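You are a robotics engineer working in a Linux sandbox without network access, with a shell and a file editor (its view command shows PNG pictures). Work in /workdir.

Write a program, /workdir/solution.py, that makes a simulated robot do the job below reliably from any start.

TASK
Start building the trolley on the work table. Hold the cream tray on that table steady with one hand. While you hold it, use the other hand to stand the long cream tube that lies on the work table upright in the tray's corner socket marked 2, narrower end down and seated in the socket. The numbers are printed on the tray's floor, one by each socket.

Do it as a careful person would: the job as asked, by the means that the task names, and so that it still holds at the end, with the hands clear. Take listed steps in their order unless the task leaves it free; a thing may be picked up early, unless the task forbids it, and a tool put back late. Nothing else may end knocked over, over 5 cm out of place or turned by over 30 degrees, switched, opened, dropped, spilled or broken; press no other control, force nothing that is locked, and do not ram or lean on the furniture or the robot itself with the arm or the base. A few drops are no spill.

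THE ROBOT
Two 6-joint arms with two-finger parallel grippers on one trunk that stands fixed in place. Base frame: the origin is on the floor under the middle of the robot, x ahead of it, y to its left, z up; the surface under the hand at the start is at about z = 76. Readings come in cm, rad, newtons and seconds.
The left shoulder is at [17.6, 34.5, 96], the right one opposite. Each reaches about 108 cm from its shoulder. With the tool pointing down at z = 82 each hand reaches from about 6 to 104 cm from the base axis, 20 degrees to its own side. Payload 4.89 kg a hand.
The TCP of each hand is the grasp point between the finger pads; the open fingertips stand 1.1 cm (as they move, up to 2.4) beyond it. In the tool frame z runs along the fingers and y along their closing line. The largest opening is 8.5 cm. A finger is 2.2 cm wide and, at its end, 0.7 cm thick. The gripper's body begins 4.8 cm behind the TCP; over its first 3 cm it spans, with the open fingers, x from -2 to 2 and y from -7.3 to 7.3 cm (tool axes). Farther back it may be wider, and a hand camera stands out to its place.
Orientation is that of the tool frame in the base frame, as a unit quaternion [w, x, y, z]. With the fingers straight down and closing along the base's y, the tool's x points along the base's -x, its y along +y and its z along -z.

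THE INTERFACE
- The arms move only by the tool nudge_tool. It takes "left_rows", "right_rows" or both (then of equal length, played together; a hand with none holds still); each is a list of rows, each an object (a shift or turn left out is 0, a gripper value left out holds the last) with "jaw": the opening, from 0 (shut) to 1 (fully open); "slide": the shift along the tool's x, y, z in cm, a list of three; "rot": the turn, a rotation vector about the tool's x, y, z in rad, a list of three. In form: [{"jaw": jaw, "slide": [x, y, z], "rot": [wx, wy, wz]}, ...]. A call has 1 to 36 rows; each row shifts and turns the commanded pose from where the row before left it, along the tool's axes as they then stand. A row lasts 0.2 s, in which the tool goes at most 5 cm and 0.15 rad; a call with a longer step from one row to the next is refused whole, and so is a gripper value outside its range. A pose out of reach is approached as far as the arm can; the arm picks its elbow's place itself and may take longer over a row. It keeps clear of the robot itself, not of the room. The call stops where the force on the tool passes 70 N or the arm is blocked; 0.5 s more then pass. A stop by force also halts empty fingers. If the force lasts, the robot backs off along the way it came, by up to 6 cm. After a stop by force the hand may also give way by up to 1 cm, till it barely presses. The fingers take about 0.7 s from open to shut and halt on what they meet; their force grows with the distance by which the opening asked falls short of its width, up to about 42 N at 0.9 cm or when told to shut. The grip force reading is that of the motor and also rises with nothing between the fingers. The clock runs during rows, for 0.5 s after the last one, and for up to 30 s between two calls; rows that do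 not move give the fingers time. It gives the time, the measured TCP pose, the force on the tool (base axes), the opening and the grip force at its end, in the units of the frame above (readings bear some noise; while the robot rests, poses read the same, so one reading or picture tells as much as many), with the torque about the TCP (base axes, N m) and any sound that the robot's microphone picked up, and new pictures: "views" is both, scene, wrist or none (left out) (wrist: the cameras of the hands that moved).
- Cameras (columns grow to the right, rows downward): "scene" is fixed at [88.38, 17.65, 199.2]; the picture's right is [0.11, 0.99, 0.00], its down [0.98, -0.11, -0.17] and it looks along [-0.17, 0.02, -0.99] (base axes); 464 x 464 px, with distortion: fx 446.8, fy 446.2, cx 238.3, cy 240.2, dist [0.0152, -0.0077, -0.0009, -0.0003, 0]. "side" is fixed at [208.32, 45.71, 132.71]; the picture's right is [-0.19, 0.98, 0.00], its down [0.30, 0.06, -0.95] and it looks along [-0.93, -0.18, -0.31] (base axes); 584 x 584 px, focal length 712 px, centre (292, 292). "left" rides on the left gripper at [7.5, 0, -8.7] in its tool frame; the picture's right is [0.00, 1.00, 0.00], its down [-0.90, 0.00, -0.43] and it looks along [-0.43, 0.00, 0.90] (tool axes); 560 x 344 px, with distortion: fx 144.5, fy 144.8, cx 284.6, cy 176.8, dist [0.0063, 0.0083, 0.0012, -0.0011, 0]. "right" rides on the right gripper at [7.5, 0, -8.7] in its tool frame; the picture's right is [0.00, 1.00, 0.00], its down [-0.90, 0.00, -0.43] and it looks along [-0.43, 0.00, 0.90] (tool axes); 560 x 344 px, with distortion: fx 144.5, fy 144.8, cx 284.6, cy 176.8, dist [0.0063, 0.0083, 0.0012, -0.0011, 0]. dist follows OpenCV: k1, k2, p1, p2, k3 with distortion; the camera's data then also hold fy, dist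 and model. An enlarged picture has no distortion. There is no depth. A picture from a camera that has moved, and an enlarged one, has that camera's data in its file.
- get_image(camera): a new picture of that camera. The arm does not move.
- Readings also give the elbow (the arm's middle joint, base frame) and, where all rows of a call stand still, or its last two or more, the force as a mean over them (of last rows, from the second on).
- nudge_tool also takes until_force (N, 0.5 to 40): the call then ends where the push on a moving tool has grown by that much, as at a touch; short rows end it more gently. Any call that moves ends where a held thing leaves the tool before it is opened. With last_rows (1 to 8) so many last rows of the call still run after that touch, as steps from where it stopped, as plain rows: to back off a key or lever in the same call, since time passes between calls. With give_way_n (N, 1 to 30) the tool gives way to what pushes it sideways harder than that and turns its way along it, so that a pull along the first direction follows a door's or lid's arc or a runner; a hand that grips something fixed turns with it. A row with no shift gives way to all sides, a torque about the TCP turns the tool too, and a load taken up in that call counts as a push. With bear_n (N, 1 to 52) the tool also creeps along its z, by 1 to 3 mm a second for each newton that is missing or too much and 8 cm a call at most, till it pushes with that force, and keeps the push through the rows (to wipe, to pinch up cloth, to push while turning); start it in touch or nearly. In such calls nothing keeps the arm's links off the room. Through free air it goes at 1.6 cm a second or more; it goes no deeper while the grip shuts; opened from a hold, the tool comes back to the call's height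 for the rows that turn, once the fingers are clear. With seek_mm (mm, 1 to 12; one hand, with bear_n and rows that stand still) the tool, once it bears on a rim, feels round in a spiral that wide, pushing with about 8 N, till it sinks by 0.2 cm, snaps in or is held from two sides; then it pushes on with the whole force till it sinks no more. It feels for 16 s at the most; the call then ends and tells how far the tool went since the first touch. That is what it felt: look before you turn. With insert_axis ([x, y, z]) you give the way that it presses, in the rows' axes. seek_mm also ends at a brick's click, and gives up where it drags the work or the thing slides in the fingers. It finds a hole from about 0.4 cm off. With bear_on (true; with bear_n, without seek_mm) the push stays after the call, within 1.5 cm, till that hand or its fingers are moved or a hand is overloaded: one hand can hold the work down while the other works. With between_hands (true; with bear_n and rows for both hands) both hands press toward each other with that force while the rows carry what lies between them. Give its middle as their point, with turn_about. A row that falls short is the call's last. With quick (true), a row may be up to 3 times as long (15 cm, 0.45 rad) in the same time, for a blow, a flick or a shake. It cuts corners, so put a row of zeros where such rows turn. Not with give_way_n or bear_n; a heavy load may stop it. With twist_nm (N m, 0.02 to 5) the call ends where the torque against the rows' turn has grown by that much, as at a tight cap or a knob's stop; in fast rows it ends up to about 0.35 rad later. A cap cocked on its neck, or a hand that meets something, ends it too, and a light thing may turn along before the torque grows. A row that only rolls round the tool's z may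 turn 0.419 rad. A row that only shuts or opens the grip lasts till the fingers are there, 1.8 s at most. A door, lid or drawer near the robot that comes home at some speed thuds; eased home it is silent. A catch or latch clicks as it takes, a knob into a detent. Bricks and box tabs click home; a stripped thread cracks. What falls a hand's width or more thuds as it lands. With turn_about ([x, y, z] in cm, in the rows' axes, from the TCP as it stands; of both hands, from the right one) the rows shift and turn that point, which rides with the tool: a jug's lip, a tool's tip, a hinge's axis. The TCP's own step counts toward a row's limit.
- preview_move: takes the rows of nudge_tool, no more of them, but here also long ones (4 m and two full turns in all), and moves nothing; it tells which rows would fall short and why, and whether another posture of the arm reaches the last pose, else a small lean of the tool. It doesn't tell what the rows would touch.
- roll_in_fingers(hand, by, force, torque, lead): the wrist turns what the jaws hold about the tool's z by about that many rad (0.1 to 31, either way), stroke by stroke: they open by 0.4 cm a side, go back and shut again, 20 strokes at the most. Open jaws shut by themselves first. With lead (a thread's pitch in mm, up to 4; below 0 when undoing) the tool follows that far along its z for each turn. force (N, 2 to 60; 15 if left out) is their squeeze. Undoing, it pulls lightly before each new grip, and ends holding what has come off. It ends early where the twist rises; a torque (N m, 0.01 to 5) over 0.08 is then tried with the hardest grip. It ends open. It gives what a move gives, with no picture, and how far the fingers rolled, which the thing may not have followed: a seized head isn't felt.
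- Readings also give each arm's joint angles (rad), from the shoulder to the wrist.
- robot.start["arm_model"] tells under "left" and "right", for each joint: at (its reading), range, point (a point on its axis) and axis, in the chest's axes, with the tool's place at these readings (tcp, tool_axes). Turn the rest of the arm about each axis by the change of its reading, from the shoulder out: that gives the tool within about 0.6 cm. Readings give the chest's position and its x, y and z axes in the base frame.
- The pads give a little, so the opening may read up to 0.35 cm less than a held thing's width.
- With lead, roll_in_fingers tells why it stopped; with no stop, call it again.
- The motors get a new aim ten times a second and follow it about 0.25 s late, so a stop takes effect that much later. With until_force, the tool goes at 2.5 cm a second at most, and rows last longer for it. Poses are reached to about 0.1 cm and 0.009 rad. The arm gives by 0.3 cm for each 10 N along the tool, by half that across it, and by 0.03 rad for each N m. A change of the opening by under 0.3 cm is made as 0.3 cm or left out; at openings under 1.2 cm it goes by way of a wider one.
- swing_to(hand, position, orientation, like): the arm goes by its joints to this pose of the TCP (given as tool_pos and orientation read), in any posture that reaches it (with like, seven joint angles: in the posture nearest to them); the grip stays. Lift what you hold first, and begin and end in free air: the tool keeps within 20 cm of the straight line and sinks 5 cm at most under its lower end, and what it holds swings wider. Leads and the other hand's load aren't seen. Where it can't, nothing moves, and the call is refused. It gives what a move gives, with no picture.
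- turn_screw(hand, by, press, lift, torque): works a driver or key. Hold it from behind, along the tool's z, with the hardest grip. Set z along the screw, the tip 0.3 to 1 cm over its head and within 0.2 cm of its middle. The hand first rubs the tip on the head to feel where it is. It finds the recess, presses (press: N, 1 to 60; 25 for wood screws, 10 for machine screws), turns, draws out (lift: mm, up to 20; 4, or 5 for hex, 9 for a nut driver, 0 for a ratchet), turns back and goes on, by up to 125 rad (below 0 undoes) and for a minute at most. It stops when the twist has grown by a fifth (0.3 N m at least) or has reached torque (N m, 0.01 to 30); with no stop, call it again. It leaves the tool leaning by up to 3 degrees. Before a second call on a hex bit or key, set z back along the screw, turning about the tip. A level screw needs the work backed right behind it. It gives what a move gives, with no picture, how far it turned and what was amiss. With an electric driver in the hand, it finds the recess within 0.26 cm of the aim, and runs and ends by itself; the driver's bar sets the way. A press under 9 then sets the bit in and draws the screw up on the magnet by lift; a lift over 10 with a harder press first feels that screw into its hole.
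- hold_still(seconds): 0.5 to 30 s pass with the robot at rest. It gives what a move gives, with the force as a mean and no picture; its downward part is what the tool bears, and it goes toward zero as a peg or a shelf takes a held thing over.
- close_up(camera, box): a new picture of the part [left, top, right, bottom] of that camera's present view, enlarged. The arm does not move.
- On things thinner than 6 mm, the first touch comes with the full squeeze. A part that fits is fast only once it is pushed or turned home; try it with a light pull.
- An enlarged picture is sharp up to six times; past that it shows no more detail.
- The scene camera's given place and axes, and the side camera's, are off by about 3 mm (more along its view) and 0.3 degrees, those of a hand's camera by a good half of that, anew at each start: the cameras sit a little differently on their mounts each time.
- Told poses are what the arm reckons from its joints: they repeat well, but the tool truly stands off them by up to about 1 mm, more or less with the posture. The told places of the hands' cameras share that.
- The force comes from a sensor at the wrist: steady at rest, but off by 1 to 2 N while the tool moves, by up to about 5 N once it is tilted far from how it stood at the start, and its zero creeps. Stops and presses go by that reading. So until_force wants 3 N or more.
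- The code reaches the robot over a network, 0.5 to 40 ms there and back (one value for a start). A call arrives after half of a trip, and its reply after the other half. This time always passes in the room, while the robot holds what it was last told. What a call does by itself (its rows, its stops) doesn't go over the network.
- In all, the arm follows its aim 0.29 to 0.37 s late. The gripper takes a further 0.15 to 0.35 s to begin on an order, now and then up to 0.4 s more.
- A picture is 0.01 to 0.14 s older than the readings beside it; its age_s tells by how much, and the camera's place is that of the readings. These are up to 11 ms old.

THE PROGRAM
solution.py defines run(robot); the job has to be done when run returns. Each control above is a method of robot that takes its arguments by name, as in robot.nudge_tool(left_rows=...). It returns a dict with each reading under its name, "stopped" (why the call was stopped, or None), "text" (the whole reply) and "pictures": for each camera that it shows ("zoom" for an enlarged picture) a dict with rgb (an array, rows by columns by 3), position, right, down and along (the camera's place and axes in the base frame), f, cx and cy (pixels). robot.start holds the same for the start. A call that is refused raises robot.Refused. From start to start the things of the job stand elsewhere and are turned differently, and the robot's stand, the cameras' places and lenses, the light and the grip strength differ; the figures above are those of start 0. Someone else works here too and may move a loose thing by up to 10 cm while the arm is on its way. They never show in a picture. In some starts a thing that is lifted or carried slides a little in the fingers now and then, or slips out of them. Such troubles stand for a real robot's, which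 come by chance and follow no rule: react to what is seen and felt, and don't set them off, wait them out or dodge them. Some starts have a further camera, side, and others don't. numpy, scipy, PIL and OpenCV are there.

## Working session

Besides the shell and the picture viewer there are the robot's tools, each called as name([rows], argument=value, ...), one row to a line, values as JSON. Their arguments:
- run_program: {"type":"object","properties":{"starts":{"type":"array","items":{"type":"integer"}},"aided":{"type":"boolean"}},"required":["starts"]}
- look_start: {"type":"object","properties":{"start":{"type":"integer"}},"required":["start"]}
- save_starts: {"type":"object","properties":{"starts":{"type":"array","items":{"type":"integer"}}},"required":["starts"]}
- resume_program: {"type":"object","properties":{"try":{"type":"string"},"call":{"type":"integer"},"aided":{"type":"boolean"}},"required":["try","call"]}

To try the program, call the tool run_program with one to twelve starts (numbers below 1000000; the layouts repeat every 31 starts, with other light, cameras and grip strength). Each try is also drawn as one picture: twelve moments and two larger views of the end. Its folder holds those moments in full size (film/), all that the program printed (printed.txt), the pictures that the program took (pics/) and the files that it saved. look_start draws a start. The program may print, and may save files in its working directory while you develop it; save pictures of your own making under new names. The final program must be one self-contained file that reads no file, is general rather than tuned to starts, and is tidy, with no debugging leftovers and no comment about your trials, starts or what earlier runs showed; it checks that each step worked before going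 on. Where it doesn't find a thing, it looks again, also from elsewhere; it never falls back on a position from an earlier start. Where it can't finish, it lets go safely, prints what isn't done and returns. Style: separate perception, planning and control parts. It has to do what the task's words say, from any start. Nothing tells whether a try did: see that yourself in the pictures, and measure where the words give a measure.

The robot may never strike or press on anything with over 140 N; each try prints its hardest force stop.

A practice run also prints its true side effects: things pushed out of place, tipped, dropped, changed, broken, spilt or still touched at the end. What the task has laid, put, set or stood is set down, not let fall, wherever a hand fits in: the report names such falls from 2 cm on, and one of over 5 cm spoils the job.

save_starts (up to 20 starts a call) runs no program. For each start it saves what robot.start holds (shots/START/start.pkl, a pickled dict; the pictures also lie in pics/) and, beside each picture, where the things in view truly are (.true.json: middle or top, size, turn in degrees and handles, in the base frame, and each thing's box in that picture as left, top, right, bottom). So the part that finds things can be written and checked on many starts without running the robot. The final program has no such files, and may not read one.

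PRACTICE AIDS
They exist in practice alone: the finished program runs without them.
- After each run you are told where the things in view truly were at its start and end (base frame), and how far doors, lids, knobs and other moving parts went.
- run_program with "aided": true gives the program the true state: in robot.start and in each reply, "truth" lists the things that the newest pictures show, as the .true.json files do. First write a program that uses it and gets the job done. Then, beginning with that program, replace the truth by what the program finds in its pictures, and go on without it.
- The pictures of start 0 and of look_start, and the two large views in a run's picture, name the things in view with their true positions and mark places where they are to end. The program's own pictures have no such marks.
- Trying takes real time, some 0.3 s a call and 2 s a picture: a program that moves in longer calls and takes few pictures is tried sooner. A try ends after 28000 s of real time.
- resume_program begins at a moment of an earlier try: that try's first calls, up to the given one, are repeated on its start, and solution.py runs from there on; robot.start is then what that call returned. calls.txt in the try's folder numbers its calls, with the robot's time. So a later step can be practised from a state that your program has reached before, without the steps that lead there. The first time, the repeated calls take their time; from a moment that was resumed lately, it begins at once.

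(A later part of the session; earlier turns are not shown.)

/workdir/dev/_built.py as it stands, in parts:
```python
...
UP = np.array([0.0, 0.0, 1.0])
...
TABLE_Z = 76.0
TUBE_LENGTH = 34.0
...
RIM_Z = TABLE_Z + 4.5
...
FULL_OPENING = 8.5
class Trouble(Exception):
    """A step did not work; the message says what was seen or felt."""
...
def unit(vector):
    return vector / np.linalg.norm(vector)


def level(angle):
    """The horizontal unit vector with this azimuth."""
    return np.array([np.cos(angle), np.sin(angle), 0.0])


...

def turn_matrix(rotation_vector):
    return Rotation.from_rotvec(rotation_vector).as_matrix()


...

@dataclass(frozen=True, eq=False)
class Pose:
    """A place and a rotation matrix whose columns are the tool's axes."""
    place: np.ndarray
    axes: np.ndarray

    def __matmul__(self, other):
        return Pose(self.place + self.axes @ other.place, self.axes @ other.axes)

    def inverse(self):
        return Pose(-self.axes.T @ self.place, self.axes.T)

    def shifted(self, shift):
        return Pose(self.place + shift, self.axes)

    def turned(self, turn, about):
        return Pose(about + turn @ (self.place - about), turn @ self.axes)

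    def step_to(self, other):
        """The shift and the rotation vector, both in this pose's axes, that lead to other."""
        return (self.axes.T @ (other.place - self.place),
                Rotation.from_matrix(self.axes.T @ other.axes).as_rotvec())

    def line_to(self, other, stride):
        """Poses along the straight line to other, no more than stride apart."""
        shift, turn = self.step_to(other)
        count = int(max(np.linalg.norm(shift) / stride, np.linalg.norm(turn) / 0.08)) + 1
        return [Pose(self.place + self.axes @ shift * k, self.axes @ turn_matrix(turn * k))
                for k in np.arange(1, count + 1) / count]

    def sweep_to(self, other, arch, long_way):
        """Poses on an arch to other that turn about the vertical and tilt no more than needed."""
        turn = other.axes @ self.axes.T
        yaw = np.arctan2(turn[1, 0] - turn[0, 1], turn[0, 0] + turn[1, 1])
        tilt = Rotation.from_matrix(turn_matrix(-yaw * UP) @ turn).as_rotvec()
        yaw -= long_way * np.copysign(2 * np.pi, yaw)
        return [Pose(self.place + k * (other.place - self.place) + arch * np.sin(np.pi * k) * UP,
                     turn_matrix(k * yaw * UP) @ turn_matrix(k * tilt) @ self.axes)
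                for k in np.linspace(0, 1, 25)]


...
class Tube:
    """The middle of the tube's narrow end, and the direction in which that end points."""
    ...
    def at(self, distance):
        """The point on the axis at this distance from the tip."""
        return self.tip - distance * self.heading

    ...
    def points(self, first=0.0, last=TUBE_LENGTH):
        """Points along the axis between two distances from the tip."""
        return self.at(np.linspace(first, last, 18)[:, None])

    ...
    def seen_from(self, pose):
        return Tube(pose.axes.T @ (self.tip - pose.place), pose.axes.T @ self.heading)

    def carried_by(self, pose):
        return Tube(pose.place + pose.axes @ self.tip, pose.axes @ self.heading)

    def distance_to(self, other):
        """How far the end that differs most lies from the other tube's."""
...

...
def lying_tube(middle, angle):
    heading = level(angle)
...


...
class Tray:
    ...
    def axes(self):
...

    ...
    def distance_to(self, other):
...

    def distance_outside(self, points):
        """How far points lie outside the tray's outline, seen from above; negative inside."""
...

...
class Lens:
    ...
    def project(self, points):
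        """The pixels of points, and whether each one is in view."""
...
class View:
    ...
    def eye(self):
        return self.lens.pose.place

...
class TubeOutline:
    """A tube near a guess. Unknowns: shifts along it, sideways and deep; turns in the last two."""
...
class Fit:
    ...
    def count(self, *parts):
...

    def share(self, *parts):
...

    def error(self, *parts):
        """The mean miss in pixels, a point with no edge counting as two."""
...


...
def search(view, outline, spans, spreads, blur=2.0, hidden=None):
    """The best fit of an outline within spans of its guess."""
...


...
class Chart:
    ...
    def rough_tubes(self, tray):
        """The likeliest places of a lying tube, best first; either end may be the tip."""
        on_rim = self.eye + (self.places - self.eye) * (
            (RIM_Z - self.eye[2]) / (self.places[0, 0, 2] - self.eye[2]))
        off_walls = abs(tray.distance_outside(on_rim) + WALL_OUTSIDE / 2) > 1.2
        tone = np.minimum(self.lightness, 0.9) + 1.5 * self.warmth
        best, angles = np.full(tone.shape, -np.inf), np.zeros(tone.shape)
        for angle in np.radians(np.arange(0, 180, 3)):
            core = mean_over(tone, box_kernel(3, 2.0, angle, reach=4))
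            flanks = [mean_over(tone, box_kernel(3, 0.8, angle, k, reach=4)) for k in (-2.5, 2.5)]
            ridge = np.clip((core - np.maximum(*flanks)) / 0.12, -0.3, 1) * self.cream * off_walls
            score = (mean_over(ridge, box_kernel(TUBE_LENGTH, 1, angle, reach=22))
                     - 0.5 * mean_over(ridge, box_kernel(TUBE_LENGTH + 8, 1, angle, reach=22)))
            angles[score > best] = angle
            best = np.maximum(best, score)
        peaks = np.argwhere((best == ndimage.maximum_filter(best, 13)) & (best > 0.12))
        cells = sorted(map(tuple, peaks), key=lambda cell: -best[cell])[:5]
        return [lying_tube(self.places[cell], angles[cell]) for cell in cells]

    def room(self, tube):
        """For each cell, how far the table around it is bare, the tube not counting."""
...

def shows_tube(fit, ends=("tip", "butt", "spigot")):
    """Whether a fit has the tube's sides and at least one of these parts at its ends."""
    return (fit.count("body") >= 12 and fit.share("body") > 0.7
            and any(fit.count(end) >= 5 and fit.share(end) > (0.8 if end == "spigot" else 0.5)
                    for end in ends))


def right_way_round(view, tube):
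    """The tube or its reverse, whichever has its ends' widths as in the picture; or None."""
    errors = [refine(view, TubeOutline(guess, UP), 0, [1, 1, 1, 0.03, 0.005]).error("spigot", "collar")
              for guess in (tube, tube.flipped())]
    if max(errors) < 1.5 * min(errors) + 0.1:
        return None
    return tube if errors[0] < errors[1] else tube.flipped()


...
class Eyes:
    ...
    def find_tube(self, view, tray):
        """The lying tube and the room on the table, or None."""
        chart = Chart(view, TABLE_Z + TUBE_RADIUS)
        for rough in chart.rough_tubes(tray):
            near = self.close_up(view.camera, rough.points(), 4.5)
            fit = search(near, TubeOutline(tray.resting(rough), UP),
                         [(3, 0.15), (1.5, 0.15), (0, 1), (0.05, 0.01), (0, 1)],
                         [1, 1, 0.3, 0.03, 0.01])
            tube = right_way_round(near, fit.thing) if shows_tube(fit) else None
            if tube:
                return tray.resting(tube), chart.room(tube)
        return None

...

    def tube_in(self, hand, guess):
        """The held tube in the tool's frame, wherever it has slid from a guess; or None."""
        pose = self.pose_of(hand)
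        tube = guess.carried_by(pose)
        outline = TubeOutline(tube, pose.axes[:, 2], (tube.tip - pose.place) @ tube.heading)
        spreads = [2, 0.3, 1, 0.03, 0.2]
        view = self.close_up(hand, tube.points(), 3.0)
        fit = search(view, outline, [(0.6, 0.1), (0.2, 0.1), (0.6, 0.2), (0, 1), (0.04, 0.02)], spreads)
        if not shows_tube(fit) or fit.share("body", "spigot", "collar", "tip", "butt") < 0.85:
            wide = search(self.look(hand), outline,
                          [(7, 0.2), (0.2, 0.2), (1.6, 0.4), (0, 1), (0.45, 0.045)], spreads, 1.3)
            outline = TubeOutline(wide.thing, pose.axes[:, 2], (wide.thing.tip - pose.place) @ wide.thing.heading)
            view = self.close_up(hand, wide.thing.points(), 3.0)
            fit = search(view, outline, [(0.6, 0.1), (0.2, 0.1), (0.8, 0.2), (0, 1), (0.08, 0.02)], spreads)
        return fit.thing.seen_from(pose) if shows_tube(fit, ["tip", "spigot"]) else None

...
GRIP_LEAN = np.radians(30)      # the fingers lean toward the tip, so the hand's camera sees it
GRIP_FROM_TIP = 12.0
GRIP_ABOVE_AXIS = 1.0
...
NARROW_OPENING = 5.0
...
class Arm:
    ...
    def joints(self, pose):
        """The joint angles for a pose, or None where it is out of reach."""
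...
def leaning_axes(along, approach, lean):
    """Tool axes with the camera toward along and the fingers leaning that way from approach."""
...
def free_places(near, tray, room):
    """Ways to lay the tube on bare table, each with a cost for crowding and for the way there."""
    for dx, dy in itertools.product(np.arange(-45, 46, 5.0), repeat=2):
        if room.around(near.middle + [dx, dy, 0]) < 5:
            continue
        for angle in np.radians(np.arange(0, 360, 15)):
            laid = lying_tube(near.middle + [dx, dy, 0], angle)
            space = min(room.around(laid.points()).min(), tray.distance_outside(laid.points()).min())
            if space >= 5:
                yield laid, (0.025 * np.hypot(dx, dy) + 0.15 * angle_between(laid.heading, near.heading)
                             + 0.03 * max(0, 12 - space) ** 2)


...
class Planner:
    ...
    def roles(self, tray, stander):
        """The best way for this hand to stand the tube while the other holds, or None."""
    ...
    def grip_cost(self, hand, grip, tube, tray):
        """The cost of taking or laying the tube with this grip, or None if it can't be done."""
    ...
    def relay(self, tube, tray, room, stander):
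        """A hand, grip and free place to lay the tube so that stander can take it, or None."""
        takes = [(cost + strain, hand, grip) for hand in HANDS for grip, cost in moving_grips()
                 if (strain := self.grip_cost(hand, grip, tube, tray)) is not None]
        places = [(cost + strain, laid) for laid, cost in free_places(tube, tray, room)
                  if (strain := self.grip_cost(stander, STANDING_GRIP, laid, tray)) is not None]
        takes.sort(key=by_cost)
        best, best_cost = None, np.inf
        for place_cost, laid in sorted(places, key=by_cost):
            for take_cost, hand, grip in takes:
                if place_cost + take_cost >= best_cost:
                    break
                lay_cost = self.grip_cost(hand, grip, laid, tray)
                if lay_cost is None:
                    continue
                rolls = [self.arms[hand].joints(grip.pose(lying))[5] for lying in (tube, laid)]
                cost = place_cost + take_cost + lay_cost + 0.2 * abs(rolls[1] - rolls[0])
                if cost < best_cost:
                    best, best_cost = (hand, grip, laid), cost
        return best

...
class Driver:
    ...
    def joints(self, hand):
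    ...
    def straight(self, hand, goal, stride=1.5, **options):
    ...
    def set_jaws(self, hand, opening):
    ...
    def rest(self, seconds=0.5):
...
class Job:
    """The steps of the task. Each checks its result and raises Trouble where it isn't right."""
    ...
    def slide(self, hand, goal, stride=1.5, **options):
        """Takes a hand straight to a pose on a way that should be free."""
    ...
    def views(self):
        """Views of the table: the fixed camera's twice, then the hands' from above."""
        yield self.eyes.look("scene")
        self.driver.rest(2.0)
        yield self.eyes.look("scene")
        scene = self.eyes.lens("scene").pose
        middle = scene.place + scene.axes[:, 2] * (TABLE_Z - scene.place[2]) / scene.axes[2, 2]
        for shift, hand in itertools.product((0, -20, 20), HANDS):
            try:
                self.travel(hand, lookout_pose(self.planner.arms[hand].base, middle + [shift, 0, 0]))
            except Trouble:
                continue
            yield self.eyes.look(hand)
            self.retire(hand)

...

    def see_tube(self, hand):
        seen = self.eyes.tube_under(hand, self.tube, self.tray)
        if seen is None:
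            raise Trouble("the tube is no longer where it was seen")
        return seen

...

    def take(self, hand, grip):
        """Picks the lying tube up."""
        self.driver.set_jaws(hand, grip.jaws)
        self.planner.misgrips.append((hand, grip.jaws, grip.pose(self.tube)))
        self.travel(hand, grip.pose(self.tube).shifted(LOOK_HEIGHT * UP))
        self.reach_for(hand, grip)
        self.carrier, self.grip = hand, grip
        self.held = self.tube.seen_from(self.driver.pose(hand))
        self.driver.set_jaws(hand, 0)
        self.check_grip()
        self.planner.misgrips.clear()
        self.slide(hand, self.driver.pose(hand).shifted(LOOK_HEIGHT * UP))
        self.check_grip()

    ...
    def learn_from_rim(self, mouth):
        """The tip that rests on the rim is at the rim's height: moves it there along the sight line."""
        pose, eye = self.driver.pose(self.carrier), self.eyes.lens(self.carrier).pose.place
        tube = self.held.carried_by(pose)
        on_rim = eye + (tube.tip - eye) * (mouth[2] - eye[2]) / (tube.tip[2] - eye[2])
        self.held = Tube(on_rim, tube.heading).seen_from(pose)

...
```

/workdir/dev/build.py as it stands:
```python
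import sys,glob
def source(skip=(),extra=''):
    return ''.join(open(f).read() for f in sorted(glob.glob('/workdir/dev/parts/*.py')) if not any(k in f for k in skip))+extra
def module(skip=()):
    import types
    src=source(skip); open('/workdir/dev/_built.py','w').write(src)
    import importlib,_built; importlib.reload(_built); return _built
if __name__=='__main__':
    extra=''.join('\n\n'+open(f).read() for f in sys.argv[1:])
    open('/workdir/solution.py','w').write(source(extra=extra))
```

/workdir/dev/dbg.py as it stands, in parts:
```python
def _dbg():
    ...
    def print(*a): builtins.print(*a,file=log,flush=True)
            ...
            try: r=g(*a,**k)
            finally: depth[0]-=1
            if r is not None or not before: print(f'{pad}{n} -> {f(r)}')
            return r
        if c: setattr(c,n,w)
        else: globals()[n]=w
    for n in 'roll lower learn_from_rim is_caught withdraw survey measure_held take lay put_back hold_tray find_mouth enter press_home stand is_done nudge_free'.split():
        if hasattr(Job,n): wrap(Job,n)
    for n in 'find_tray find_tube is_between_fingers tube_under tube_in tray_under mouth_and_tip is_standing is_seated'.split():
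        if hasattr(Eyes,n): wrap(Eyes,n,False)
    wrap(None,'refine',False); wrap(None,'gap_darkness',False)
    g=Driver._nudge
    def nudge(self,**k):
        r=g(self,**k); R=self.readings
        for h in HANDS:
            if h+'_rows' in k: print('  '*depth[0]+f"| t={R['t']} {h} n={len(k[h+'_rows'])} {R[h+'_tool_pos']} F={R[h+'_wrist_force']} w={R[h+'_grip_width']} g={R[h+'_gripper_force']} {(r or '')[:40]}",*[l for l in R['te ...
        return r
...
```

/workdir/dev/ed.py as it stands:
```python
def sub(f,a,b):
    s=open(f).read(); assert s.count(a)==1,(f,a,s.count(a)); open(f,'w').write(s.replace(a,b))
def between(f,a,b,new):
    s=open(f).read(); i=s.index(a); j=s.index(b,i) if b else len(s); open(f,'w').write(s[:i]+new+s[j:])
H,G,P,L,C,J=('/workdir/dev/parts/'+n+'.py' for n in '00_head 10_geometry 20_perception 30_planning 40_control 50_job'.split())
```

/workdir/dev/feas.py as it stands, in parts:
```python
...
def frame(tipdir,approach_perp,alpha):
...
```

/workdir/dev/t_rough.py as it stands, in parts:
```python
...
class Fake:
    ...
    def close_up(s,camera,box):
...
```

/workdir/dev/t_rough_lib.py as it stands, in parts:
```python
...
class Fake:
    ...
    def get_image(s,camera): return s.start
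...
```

```bash
cd /workdir/dev; cat > /tmp/e.py <<'EOF'
from ed import *
between(L,'''@dataclass(frozen=True, eq=False)
class Grip:''','''@dataclass(frozen=True, eq=False)
class Hold:''','''@dataclass(frozen=True, eq=False)
class Grip:
    """A way to take the tube: where, how far leaning, the camera to which end, how wide open.

    With a skew, the hand stands turned against the tube, which the jaws swing in as they shut.
    """
    from_tip: float
    lean: float
    camera_to: int = 1
    jaws: float = FULL_OPENING
    skew: float = 0.0

    def pose(self, tube):
        approach = unit(tube.heading[2] * tube.heading - UP)
        along = turn_matrix(self.skew * approach) @ tube.heading
        return Pose(tube.at(self.from_tip) - GRIP_ABOVE_AXIS * approach,
                    leaning_axes(self.camera_to * along, approach, self.lean))

    @property
    def shut(self):
        return replace(self, skew=0.0)

    @property
    def held(self):
        """The tube in the tool's frame."""
        tube = lying_tube(np.zeros(3), 0.0)
        return tube.seen_from(self.shut.pose(tube))


STANDING_GRIP = Grip(GRIP_FROM_TIP, GRIP_LEAN)


def moving_grips():
    """Grips for moving the tube on the table, each with a cost for being awkward."""
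    for from_end, lean, camera_to, (jaws, skew) in itertools.product(
            np.arange(8.0, 30.0, 3.0), (30, 42, 52, 20, 0, -20), (1, -1),
            ((FULL_OPENING, 0.0), (NARROW_OPENING, 0.0), (FULL_OPENING, 0.22), (FULL_OPENING, -0.22))):
        from_tip = from_end if camera_to > 0 else TUBE_LENGTH - from_end
        cost = ((from_end - 16) ** 2 / 30 + abs(lean - 30) / 20 + (FULL_OPENING - jaws) / 7
                + 5 * abs(skew))
        yield Grip(from_tip, np.radians(lean), camera_to, jaws, skew), cost


''')
sub(L,'''        takes.sort(key=by_cost)
        best,''','''        takes = sorted(takes, key=by_cost)[:60]
        best,''')
sub(L,'''                lay_cost = self.grip_cost(hand, grip, laid, tray)
                if lay_cost is None:
                    continue
                rolls = [self.arms[hand].joints(grip.pose(lying))[5] for lying in (tube, laid)]
''','''                lay_cost = self.grip_cost(hand, grip.shut, laid, tray)
                if lay_cost is None:
                    continue
                rolls = [self.arms[hand].joints(pose)[5]
                         for pose in (grip.pose(tube), grip.shut.pose(laid))]
''')
sub(L,'np.arange(-45, 46, 5.0)','np.arange(-55, 56, 5.0)')
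sub(J,'''        self.carrier, self.grip = hand, grip
        self.held = self.tube.seen_from(self.driver.pose(hand))
''','''        self.carrier, self.grip, self.held = hand, grip.shut, grip.held
        self.tube = self.held.carried_by(self.driver.pose(hand))
''')
between(P,'def shows_tube(','def right_way_round','''def shows_sides(fit):
    return fit.count("body") >= 12 and fit.share("body") > 0.7


def shows_tube(fit, ends=("tip", "butt", "spigot")):
    """Whether a fit has the tube's sides and at least one of these parts at its ends."""
    return shows_sides(fit) and any(
        fit.count(end) >= 5 and fit.share(end) > (0.8 if end == "spigot" else 0.5) for end in ends)


def resting_in_sight(tray, seen, eye):
    """The tube that looks like the seen one from this eye, and rests on what lies under it."""
    tube = seen
    for _ in range(3):
        resting = tray.resting(tube)
        tip, butt = (on_sight_line(eye, seen.at(end), resting.at(end)[2]) for end in (0, TUBE_LENGTH))
        tube = Tube((tip + butt + TUBE_LENGTH * unit(tip - butt)) / 2, unit(tip - butt))
    return tray.resting(tube)


''')
sub(G,'''def turn_matrix(''','''def on_sight_line(eye, points, height):
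    """Where the lines from an eye through points reach a height."""
    return eye + (points - eye) * (height - eye[2]) / (points[..., 2:] - eye[2])


def turn_matrix(''')
sub(P,'''        on_rim = self.eye + (self.places - self.eye) * (
            (RIM_Z - self.eye[2]) / (self.places[0, 0, 2] - self.eye[2]))
''','''        on_rim = on_sight_line(self.eye, self.places, RIM_Z)
''')
sub(J,'''        on_rim = eye + (tube.tip - eye) * (mouth[2] - eye[2]) / (tube.tip[2] - eye[2])
        self.held = Tube(on_rim, tube.heading).seen_from(pose)''','''        self.held = Tube(on_sight_line(eye, tube.tip, mouth[2]), tube.heading).seen_from(pose)''')
sub(J,'''    eye = self.eyes.lens("scene").pose
''','') if 0 else None
sub(J,'''        middle = scene.place + scene.axes[:, 2] * (TABLE_Z - scene.place[2]) / scene.axes[2, 2]
''','''        middle = on_sight_line(scene.place, scene.place + scene.axes[:, 2], TABLE_Z)
''')
between(P,'''            near = self.close_up(view.camera, rough.points(), 4.5)''','''    def tube_in(''','''            guess = resting_in_sight(tray, rough, view.eye)
            near = self.close_up(view.camera, guess.points(), 5.5)
            sides = search(near, TubeOutline(guess, UP),
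                           [(3, 0.3), (1.8, 0.15), (0, 1), (0.08, 0.01), (0, 1)],
                           [1, 1, 0.3, 0.03, 0.01])
            tilt = 0.25 * (tray.distance_outside(guess.points()).min() < 0)
            fit = search(near, TubeOutline(sides.thing, guess.middle - view.eye),
                         [(4.5, 0.15), (0.15, 0.15), (0, 1), (0, 1), (tilt, 0.025)],
                         [1, 1, 0.3, 0.03, 0.01])
            tube = right_way_round(near, fit.thing) if shows_tube(fit) else None
            if tube:
                return resting_in_sight(tray, tube, view.eye), chart.room(tube)
        return None

    def tube_under(self, hand, guess, tray, with_ends):
        """The lying tube as the hand's camera sees it near a guess, or None.

        Unless an end is asked for, near, and well in view, only the sides are measured.
        """
        lens, beyond_ends = self.lens(hand), guess.at(np.array([[-3.0], [TUBE_LENGTH + 3.0]]))
        near = np.linalg.norm(beyond_ends - self.pose_of(hand).place, axis=1) < 23
        with_ends = with_ends and (lens.project(beyond_ends)[1] & near).any()
        fit = search(self.close_up(hand, guess.points(), 4.0), TubeOutline(guess, UP),
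                     [(2 * with_ends, 0.15), (1.8, 0.15), (1, 0.5), (0.03, 0.015), (0, 1)],
                     [1 if with_ends else 0.05, 1, 0.7, 0.03, 0.03])
        ends_agree = shows_tube(fit) and (fit.error("spigot", "collar") < 1.0)
        if not (ends_agree if with_ends else shows_sides(fit)):
            return None
        resting = tray.resting(fit.thing)
        return resting if resting.distance_to(fit.thing) < 1.2 else fit.thing

''')
between(J,'''    def see_tube(''','''    def take(''','''    def see_tube(self, hand, with_ends=True):
        seen = self.eyes.tube_under(hand, self.tube, self.tray, with_ends)
        if seen is None:
            raise Trouble("the tube is no longer where it was seen")
        return seen

    def reach_for(self, hand, grip):
        """Puts the open fingers round the lying tube, looking again at each height on the way."""
        for height in (3.5, 0.0):
            self.tube = self.see_tube(hand)
            self.slide(hand, grip.pose(self.tube).shifted(height * UP), 0.5, until_force=8)
        seen = self.see_tube(hand, with_ends=False)
        if np.linalg.norm(seen.at(grip.from_tip) - self.tube.at(grip.from_tip)) > 1.0:
            raise Trouble("the tube has moved between the fingers")

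''')
EOF
python - < /tmp/e.py; sed -i 's/ is_between_fingers//' dbg.py; time python t_rough.py
```

```text
0 [ 0.04 -0.19  0.  ] [4 1 2 3] [0.93 0.87 0.91 0.95] [0.54 0.63 0.75 0.72] (array([-0.  , -0.21,  0.  ]), np.float64(10.6)) 3.3
1 [0.3  0.38 0.  ] [2 3 4 1] [0.93 0.92 0.87 0.9 ] [0.74 0.74 0.57 0.61] (array([0.25, 0.25, 0.  ]), np.float64(9.8)) 3.3
2 [-0.01 -0.41  0.  ] [2 3 4 1] [0.86 0.81 0.78 0.85] [0.66 0.72 0.62 0.66] (array([ 0.26, -0.53,  0.  ]), np.float64(10.9)) 3.2
3 [-0.18 -0.06  0.  ] [2 3 4 1] [0.82 0.86 0.84 0.87] [0.68 0.77 0.55 0.64] (array([0.03, 0.13, 0.  ]), np.float64(10.1)) 3.1
4 [ 0.9  -0.08  0.  ] [2 3 4 1] [0.9  0.88 0.89 0.87] [0.74 0.77 0.61 0.64] (array([0.84, 0.31, 0.  ]), np.float64(10.0)) 3.2
5 [ 0.61 -0.23  0.  ] [4 1 2 4] [0.85 0.89 0.87 0.48] [0.53 0.69 0.7  0.31] (array([ 0.45, -0.34,  0.  ]), np.float64(9.4)) 3.2
6 [ 0.24 -0.    0.  ] [2 3 4 1] [0.94 0.86 0.89 0.85] [0.73 0.79 0.6  0.66] (array([ 0.31, -0.46,  0.  ]), np.float64(10.9)) 3.3
7 [-0.08 -0.11  0.  ] [4 1 2 3] [0.91 0.91 0.89 0.86] [0.6  0.68 0.74 0.75] (array([-0.19, -0.79,  0.  ]), np.float64(10.8)) 3.3
8 [-1.35  0.    0.  ] [2 3 4 1] [0.89 0.79 0.85 0.9 ] [0.74 0.71 0.61 0.66] (array([-1.35, -0.47,  0.  ]), np.float64(11.0)) 3.3
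9 [-0.34  0.55  0.  ] [4 1 2 3] [0.89 0.88 0.86 0.88] [0.6  0.67 0.72 0.75] (array([-0.32,  0.44,  0.  ]), np.float64(10.1)) 3.2
10 [-0.03 -0.07  0.  ] [2 1 4 1] [0.95 0.27 0.93 0.91] [0.78 0.2  0.6  0.7 ] (array([-0.33,  0.32,  0.  ]), np.float64(3.6)) 3.2
11 [0.12 0.49 0.  ] [4 1 2 3] [0.85 0.82 0.85 0.86] [0.61 0.65 0.69 0.78] (array([-0.06,  0.5 ,  0.  ]), np.float64(10.0)) 3.1
12 [-0.16 -0.22  0.  ] [4 1 2 3] [0.94 0.44 0.89 0.94] [0.56 0.42 0.7  0.75] (array([-0.  , -0.39,  0.  ]), np.float64(10.4)) 3.1
13 [ 0.82 -0.04  0.  ] [4 1 2 3] [0.92 0.92 0.9  0.91] [0.6  0.7  0.76 0.76] (array([ 0.84, -0.08,  0.  ]), np.float64(9.4)) 3.0
14 [-0.67  0.12  0.  ] [2 1 4 1] [0.82 0.76 0.8  0.79] [0.75 0.75 0.64 0.66] (array([-0.54, -0.47,  0.  ]), np.float64(4.5)) 3.1
15 [0.86 0.06 0.  ] [2 3 4 1] [0.87 0.87 0.81 0.89] [0.72 0.69 0.56 0.68] None 5.0
16 [0.63 0.42 0.  ] [2 3 3 1] [0.86 0.9  0.4  0.91] [0.67 0.75 0.37 0.64] (array([0.22, 0.3 , 0.  ]), np.float64(4.6)) 3.1
17 [-0.56 -0.16  0.  ] [2 3 4 1] [0.91 0.87 0.86 0.88] [0.73 0.75 0.62 0.65] (array([-0.52,  0.17,  0.  ]), np.float64(10.3)) 3.1
18 [-0.39  0.1   0.  ] [2 3 4 1] [0.85 0.79 0.88 0.85] [0.72 0.74 0.64 0.65] (array([-0.38, -0.  ,  0.  ]), np.float64(10.6)) 3.1
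19 [-0.29 -0.04  0.  ] [2 3 4 1] [0.94 0.86 0.87 0.93] [0.79 0.74 0.63 0.7 ] (array([-0.25, -0.28,  0.  ]), np.float64(10.1)) 3.3
20 no tray
21 [-0.74 -0.58  0.  ] [2 1 4 1] [0.93 0.64 0.86 0.91] [0.77 0.56 0.62 0.69] (array([-1.06, -0.13,  0.  ]), np.float64(4.6)) 3.2
22 [0.88 0.68 0.  ] [2 3 4 1] [0.9  0.85 0.88 0.92] [0.72 0.71 0.58 0.66] (array([0.27, 0.98, 0.  ]), np.float64(9.5)) 3.2
23 [ 0.01 -0.79  0.  ] [2 3 4 1] [0.95 0.93 0.9  0.87] [0.74 0.75 0.61 0.64] (array([-0.01, -0.71,  0.  ]), np.float64(10.1)) 3.2
24 [-0.12  0.25  0.  ] [2 3 4 1] [0.92 0.92 0.29 0.91] [0.75 0.77 0.29 0.67] (array([-0.34,  0.12,  0.  ]), np.float64(10.3)) 3.2
25 [0.12 0.29 0.  ] [2 3 4 1] [0.85 0.85 0.91 0.89] [0.65 0.8  0.57 0.7 ] None 3.7
26 [-0.66 -0.38  0.  ] [4 1 2 3] [0.91 0.91 0.84 0.9 ] [0.6  0.69 0.69 0.79] (array([-0.57, -0.34,  0.  ]), np.float64(10.1)) 3.2
27 [-0.2   0.52  0.  ] [4 1 2 3] [0.92 0.87 0.83 0.84] [0.57 0.63 0.68 0.76] (array([-0.52,  0.46,  0.  ]), np.float64(10.3)) 3.2
28 [-0.02  0.47  0.  ] [4 1 2 3] [0.93 0.91 0.92 0.93] [0.59 0.71 0.75 0.77] (array([-0.22,  0.06,  0.  ]), np.float64(10.4)) 3.2
29 [-0.18 -0.17  0.  ] [2 3 4 1] [0.85 0.88 0.91 0.83] [0.71 0.78 0.62 0.64] (array([-0.46,  0.06,  0.  ]), np.float64(3.0)) 3.3
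30 [-0.45 -0.32  0.  ] [2 1 4 1] [0.79 0.74 0.83 0.82] [0.67 0.69 0.59 0.64] (array([-0.32, -0.22,  0.  ]), np.float64(10.8)) 3.1
31 [0.38 0.67 0.  ] [4 1 2 1] [0.92 0.93 0.95 0.  ] [0.62 0.69 0.79 0.  ] (array([0.42, 1.18, 0.  ]), np.float64(8.7)) 3.2
32 [-0.03 -0.45  0.  ] [2 3 4 1] [0.87 0.8  0.83 0.85] [0.72 0.75 0.56 0.67] (array([ 0.01, -0.67,  0.  ]), np.float64(11.2)) 3.2
33 [-0.2  -0.08  0.  ] [2 3 4 1] [0.82 0.8  0.86 0.85] [0.68 0.7  0.64 0.67] (array([-0.51, -0.19,  0.  ]), np.float64(10.8)) 3.4
34 [0.13 0.34 0.  ] [2 3 4 1] [0.8  0.79 0.84 0.86] [0.68 0.78 0.53 0.64] (array([0.28, 0.37, 0.  ]), np.float64(10.0)) 3.3
35 [0.59 0.15 0.  ] [2 3 4 1] [0.9  0.86 0.87 0.9 ] [0.73 0.77 0.56 0.66] (array([0.5 , 0.69, 0.  ]), np.float64(9.8)) 3.2
36 [0.79 0.31 0.  ] [4 1 2 3] [0.88 0.88 0.9  0.88] [0.57 0.67 0.72 0.81] (array([0.79, 0.22, 0.  ]), np.float64(9.8)) 3.2
37 [0.38 0.56 0.  ] [2 3 4 1] [0.9  0.83 0.84 0.86] [0.73 0.79 0.6  0.67] (array([0.4 , 0.28, 0.  ]), np.float64(10.0)) 3.3
38 [0.2  0.06 0.  ] [4 1 2 3] [0.89 0.85 0.89 0.9 ] [0.59 0.64 0.73 0.74] (array([-0.03, -0.01,  0.  ]), np.float64(8.6)) 3.3
39 [0.36 0.38 0.  ] [2 1 4 1] [0.84 0.73 0.84 0.86] [0.71 0.69 0.54 0.64] (array([0.26, 0.02, 0.  ]), np.float64(10.4)) 3.3
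real	2m8.637s
user	2m5.838s
sys	0m3.216s
```

```bash
cd /workdir/dev; cat > exp6.py <<'EOF'
def _exp():
    h=Job.hold_tray; n=[0]
    def hold(self,roles):
        n[0]+=1
        if n[0]>1: return h(self,roles)
        p=self.driver.pose(self.carrier); f=level(roles.facing)
        self.driver.straight(self.carrier,p.turned(turn_matrix(0.15*np.cross(UP,f)),p.place))
        self.driver.set_jaws(self.carrier,8.5); self.driver.rest(2); self.carrier=None
        print('DROPPED',[ (x['centre'],x['yaw']) for x in self.eyes.robot.get_image(camera='scene')['truth'] if x['name']=='trolley post'])
        raise Trouble('staged drop')
    Job.hold_tray=hold
_exp()
ROUNDS=14
EOF
python build.py dbg.py exp6.py
```

```text
(no output)
```

run_program(starts=[0,1,3,4,5,8,10,18,19,21,23,24], aided=true)

```text
start 0: the program ran to its end; ended at 929 s after 406 calls; force stops 0; side effects: none; picture: runs/019_start0/film.png
truly, at the start (base frame, cm): base tray middle [93.0, 37.2, 78.3], turned -6.0 degrees; trolley post middle [70.2, -15.1, 77.7], turned -124.0 degrees; base tray socket number 2 top [106.8, 10.6, 78.5], turned -6.0 degrees
truly, at the end (base frame, cm): base tray middle [93.0, 37.2, 78.3], turned -6.0 degrees; trolley post middle [140.5, 21.3, 77.7], turned -148.0 degrees; base tray socket number 2 top [106.8, 10.6, 78.5], turned -6.0 degrees
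Trying again: the tube is no longer where it was seen.
DROPPED [([140.5, 21.3, 77.7], -148.0)]
Trying again: staged drop.
Trying again: the tube is no longer where it was seen.
Trying again: the tube wasn't found.
Trying again: the tube wasn't found.
Trying again: the tube is no longer where it was seen.
Trying again: the tube is no longer where it was seen.
Trying again: the tube wasn't found.
Trying again: the tube is no longer where it was seen.
Trying again: the tube is no longer where it was seen.
Trying again: the tube is no longer where it was seen.
Trying again: the tube is no longer where it was seen.
Not done: the tube isn't seen standing in the socket.

start 1: the program ran to its end; ended at 199 s after 95 calls; force stops 0; side effects: none; picture: runs/019_start1/film.png
truly, at the start (base frame, cm): base tray middle [80.2, 36.0, 78.3], turned 20.0 degrees; trolley post middle [75.2, -15.1, 77.7], turned -124.0 degrees; base tray socket number 2 top [104.4, 18.3, 78.5], turned 20.0 degrees
truly, at the end (base frame, cm): base tray middle [80.1, 36.0, 78.3], turned 20.0 degrees; trolley post middle [104.2, 18.2, 95.5], turned -38.0 degrees; base tray socket number 2 top [104.2, 18.2, 78.5], turned 20.0 degrees
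DROPPED [([110.3, 7.9, 80.4], 80.0)]
Trying again: staged drop.
The tube stands seated in socket 2.

start 3: the program ran to its end; ended at 611 s after 279 calls; force stops 0; side effects: post on the floor; picture: runs/019_start3/film.png
truly, at the start (base frame, cm): base tray middle [87.2, 34.8, 78.3], turned 159.0 degrees; trolley post middle [75.2, -10.1, 77.7], turned -124.0 degrees; base tray socket number 2 top [80.7, 64.0, 78.5], turned 159.0 degrees
truly, at the end (base frame, cm): base tray middle [87.2, 34.8, 78.3], turned 159.0 degrees; trolley post middle [66.5, 154.3, 1.8], turned 1.0 degrees; base tray socket number 2 top [80.7, 64.0, 78.5], turned 159.0 degrees
DROPPED [([72.1, 111.0, 77.6], 120.0)]
Trying again: staged drop.
Trying again: the tube is no longer where it was seen.
Trying again: the tube wasn't found.
Trying again: the tube is no longer where it was seen.
Trying again: the tube is no longer where it was seen.
Trying again: the tube wasn't found.
Trying again: the tube is no longer where it was seen.
Trying again: the tube is no longer where it was seen.
Trying again: the tube is no longer where it was seen.
Trying again: the tube is no longer where it was seen.
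Trying again: the tube wasn't found.
Trying again: the tube is no longer where it was seen.
Trying again: the tube is no longer where it was seen.
Not done: the tube isn't seen standing in the socket.

start 4: the program ran to its end; ended at 309 s after 182 calls; force stops 0; side effects: none; picture: runs/019_start4/film.png
truly, at the start (base frame, cm): base tray middle [79.9, 42.0, 78.3], turned 50.0 degrees; trolley post middle [70.2, -15.1, 77.7], turned -124.0 degrees; base tray socket number 2 top [109.6, 38.3, 78.5], turned 50.0 degrees
truly, at the end (base frame, cm): base tray middle [79.9, 42.0, 78.3], turned 50.0 degrees; trolley post middle [132.7, 92.9, 77.8], turned -104.0 degrees; base tray socket number 2 top [109.6, 38.3, 78.5], turned 50.0 degrees
DROPPED [([131.7, 88.8, 77.8], 76.0)]
Trying again: staged drop.
Trying again: neither hand can reach the tube.
Trying again: neither hand can reach the tube.
Trying again: neither hand can reach the tube.
Trying again: neither hand can reach the tube.
Trying again: neither hand can reach the tube.
Trying again: neither hand can reach the tube.
Trying again: neither hand can reach the tube.
Trying again: neither hand can reach the tube.
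Trying again: neither hand can reach the tube.
Trying again: neither hand can reach the tube.
Trying again: neither hand can reach the tube.
Trying again: neither hand can reach the tube.
Not done: the tube isn't seen standing in the socket.

start 5: the program ran to its end; ended at 104 s after 61 calls; force stops 0; side effects: none; picture: runs/019_start5/film.png
truly, at the start (base frame, cm): base tray middle [75.4, 25.1, 78.3], turned -2.0 degrees; trolley post middle [60.2, -20.1, 77.7], turned -124.0 degrees; base tray socket number 2 top [91.2, -0.4, 78.5], turned -2.0 degrees
truly, at the end (base frame, cm): base tray middle [75.4, 25.1, 78.3], turned -2.0 degrees; trolley post middle [122.4, -24.7, 77.8], turned -64.0 degrees; base tray socket number 2 top [91.2, -0.4, 78.5], turned -2.0 degrees
DROPPED [([120.7, -21.1, 77.8], 116.0)]
Trying again: staged drop.
Trying again: neither hand can reach the tube.
Trying again: neither hand can reach the tube.
Trying again: neither hand can reach the tube.
Trying again: neither hand can reach the tube.
Trying again: neither hand can reach the tube.
Trying again: neither hand can reach the tube.
Trying again: neither hand can reach the tube.
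Trying again: neither hand can reach the tube.
Trying again: neither hand can reach the tube.
Trying again: neither hand can reach the tube.
Trying again: neither hand can reach the tube.
Trying again: neither hand can reach the tube.
Trying again: neither hand can reach the tube.
Not done: the tube isn't seen standing in the socket.

start 8: the program ran to its end; ended at 202 s after 96 calls; force stops 0; side effects: none; picture: runs/019_start8/film.png
truly, at the start (base frame, cm): base tray middle [80.5, 39.8, 78.3], turned 122.0 degrees; trolley post middle [80.2, -15.1, 77.7], turned -124.0 degrees; base tray socket number 2 top [92.8, 67.1, 78.5], turned 122.0 degrees
truly, at the end (base frame, cm): base tray middle [80.4, 39.7, 78.3], turned 122.0 degrees; trolley post middle [92.7, 67.0, 95.5], turned 34.0 degrees; base tray socket number 2 top [92.7, 67.0, 78.5], turned 122.0 degrees
DROPPED [([105.5, 68.0, 80.6], 165.0)]
Trying again: staged drop.
The tube stands seated in socket 2.

start 10: the program ran to its end; ended at 203 s after 94 calls; force stops 0; side effects: none; picture: runs/019_start10/film.png
truly, at the start (base frame, cm): base tray middle [66.7, 20.5, 78.3], turned 74.0 degrees; trolley post middle [50.2, -30.1, 77.7], turned -124.0 degrees; base tray socket number 2 top [95.3, 29.3, 78.5], turned 74.0 degrees
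truly, at the end (base frame, cm): base tray middle [66.7, 20.5, 78.3], turned 74.0 degrees; trolley post middle [95.3, 29.2, 95.5], turned 125.0 degrees; base tray socket number 2 top [95.3, 29.2, 78.5], turned 74.0 degrees
DROPPED [([107.8, -0.3, 77.8], 89.0)]
Trying again: staged drop.
The tube stands seated in socket 2.

start 18: the program ran to its end; ended at 207 s after 95 calls; force stops 0; side effects: none; picture: runs/019_start18/film.png
truly, at the start (base frame, cm): base tray middle [84.2, 24.4, 78.3], turned 100.0 degrees; trolley post middle [80.2, -20.1, 77.7], turned -124.0 degrees; base tray socket number 2 top [105.9, 45.1, 78.5], turned 100.0 degrees
truly, at the end (base frame, cm): base tray middle [84.2, 24.4, 78.3], turned 100.0 degrees; trolley post middle [105.8, 45.0, 95.5], turned 19.0 degrees; base tray socket number 2 top [105.8, 45.0, 78.5], turned 100.0 degrees
DROPPED [([118.9, 43.5, 80.4], 146.0)]
Trying again: staged drop.
The tube stands seated in socket 2.

start 19: the program ran to its end; ended at 941 s after 396 calls; force stops 0; side effects: post on the floor; picture: runs/019_start19/film.png
truly, at the start (base frame, cm): base tray middle [94.5, 38.7, 78.3], turned 153.0 degrees; trolley post middle [80.2, -15.1, 77.7], turned -124.0 degrees; base tray socket number 2 top [91.0, 68.4, 78.5], turned 153.0 degrees
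truly, at the end (base frame, cm): base tray middle [94.5, 38.7, 78.3], turned 153.0 degrees; trolley post middle [75.9, 139.1, 1.8], turned -177.0 degrees; base tray socket number 2 top [91.0, 68.4, 78.5], turned 153.0 degrees
DROPPED [([79.0, 112.3, 59.5], 93.0)]
Trying again: staged drop.
Trying again: the tube wasn't found.
Trying again: the tube wasn't found.
Trying again: the tube wasn't found.
Trying again: the tube wasn't found.
Trying again: the tube wasn't found.
Trying again: the tube wasn't found.
Trying again: the tube wasn't found.
Trying again: the tube wasn't found.
Trying again: the tube wasn't found.
Trying again: the tube wasn't found.
Trying again: the tube wasn't found.
Trying again: the tube wasn't found.
Not done: the tube isn't seen standing in the socket.

start 21: the program ran to its end; ended at 460 s after 218 calls; force stops 0; side effects: none; picture: runs/019_start21/film.png
truly, at the start (base frame, cm): base tray middle [73.8, 10.7, 78.3], turned 77.0 degrees; trolley post middle [50.2, -30.1, 77.7], turned -124.0 degrees; base tray socket number 2 top [101.9, 21.0, 78.5], turned 77.0 degrees
truly, at the end (base frame, cm): base tray middle [73.8, 9.4, 78.3], turned 76.0 degrees; trolley post middle [56.7, -20.5, 77.8], turned 75.0 degrees; base tray socket number 2 top [102.0, 19.3, 78.5], turned 76.0 degrees
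Trying again: the tube is no longer where it was seen.
Trying again: the right hand didn't arrive: stopped in row 5 (right hand): the held thing left the tool; the c
Trying again: the left hand was stopped: stopped in row 5 (left hand): the held thing left the tool; the comma
Trying again: the left hand was stopped: stopped in row 5 (left hand): the held thing left the tool; the comma
Trying again: the left hand was stopped: stopped in row 7 (left hand): the held thing left the tool; the comma
Trying again: the left hand was stopped: stopped in row 7 (left hand): the held thing left the tool; the comma
Trying again: the left hand was stopped: stopped in row 5 (left hand): the held thing left the tool; the comma
Trying again: the left hand was stopped: stopped in row 7 (left hand): the held thing left the tool; the comma
Trying again: the left hand didn't arrive: stopped in row 23 (left hand): the held thing left the tool; the co
Trying again: the left jaws read 3.8 cm, not the tube's width.
DROPPED [([111.9, 15.4, 80.7], 78.0)]
Trying again: staged drop.
Trying again: the left hand can't reach its goal.
Not done: the tube isn't seen standing in the socket.

start 23: the program ran to its end; ended at 173 s after 116 calls; force stops 0; side effects: none; picture: runs/019_start23/film.png
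truly, at the start (base frame, cm): base tray middle [84.4, 26.1, 78.3], turned 3.0 degrees; trolley post middle [75.2, -20.1, 77.7], turned -124.0 degrees; base tray socket number 2 top [102.0, 1.9, 78.5], turned 3.0 degrees
truly, at the end (base frame, cm): base tray middle [84.4, 26.1, 78.3], turned 3.0 degrees; trolley post middle [132.6, -18.7, 77.8], turned 119.0 degrees; base tray socket number 2 top [102.0, 1.9, 78.5], turned 3.0 degrees
Trying again: the tube is no longer where it was seen.
DROPPED [([130.3, -14.5, 77.8], -61.0)]
Trying again: staged drop.
Trying again: neither hand can reach the tube.
Trying again: neither hand can reach the tube.
Trying again: neither hand can reach the tube.
Trying again: neither hand can reach the tube.
Trying again: neither hand can reach the tube.
Trying again: the tube is no longer where it was seen.
Trying again: neither hand can reach the tube.
Trying again: neither hand can reach the tube.
Trying again: neither hand can reach the tube.
Trying again: neither hand can reach the tube.
Trying again: neither hand can reach the tube.
Trying again: neither hand can reach the tube.
Not done: the tube isn't seen standing in the socket.

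start 24: the program ran to its end; ended at 159 s after 89 calls; force stops 0; side effects: post was dropped, not set down; picture: runs/019_start24/film.png
truly, at the start (base frame, cm): base tray middle [84.3, 30.2, 78.3], turned 18.0 degrees; trolley post middle [75.2, -15.1, 77.7], turned -124.0 degrees; base tray socket number 2 top [107.8, 11.6, 78.5], turned 18.0 degrees
truly, at the end (base frame, cm): base tray middle [84.3, 30.2, 78.3], turned 18.0 degrees; trolley post middle [117.1, 5.2, 80.6], turned -166.0 degrees; base tray socket number 2 top [107.8, 11.6, 78.5], turned 18.0 degrees
Trying again: the left hand was stopped: stopped in row 7 (left hand): the held thing left the tool; the comma
DROPPED [([117.1, 5.2, 80.6], -166.0)]
Trying again: staged drop.
Trying again: neither hand can reach the tube.
Trying again: neither hand can reach the tube.
Trying again: neither hand can reach the tube.
Trying again: neither hand can reach the tube.
Trying again: neither hand can reach the tube.
Trying again: neither hand can reach the tube.
Trying again: neither hand can reach the tube.
Trying again: neither hand can reach the tube.
Trying again: neither hand can reach the tube.
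Trying again: neither hand can reach the tube.
Trying again: neither hand can reach the tube.
Not done: the tube isn't seen standing in the socket.
```

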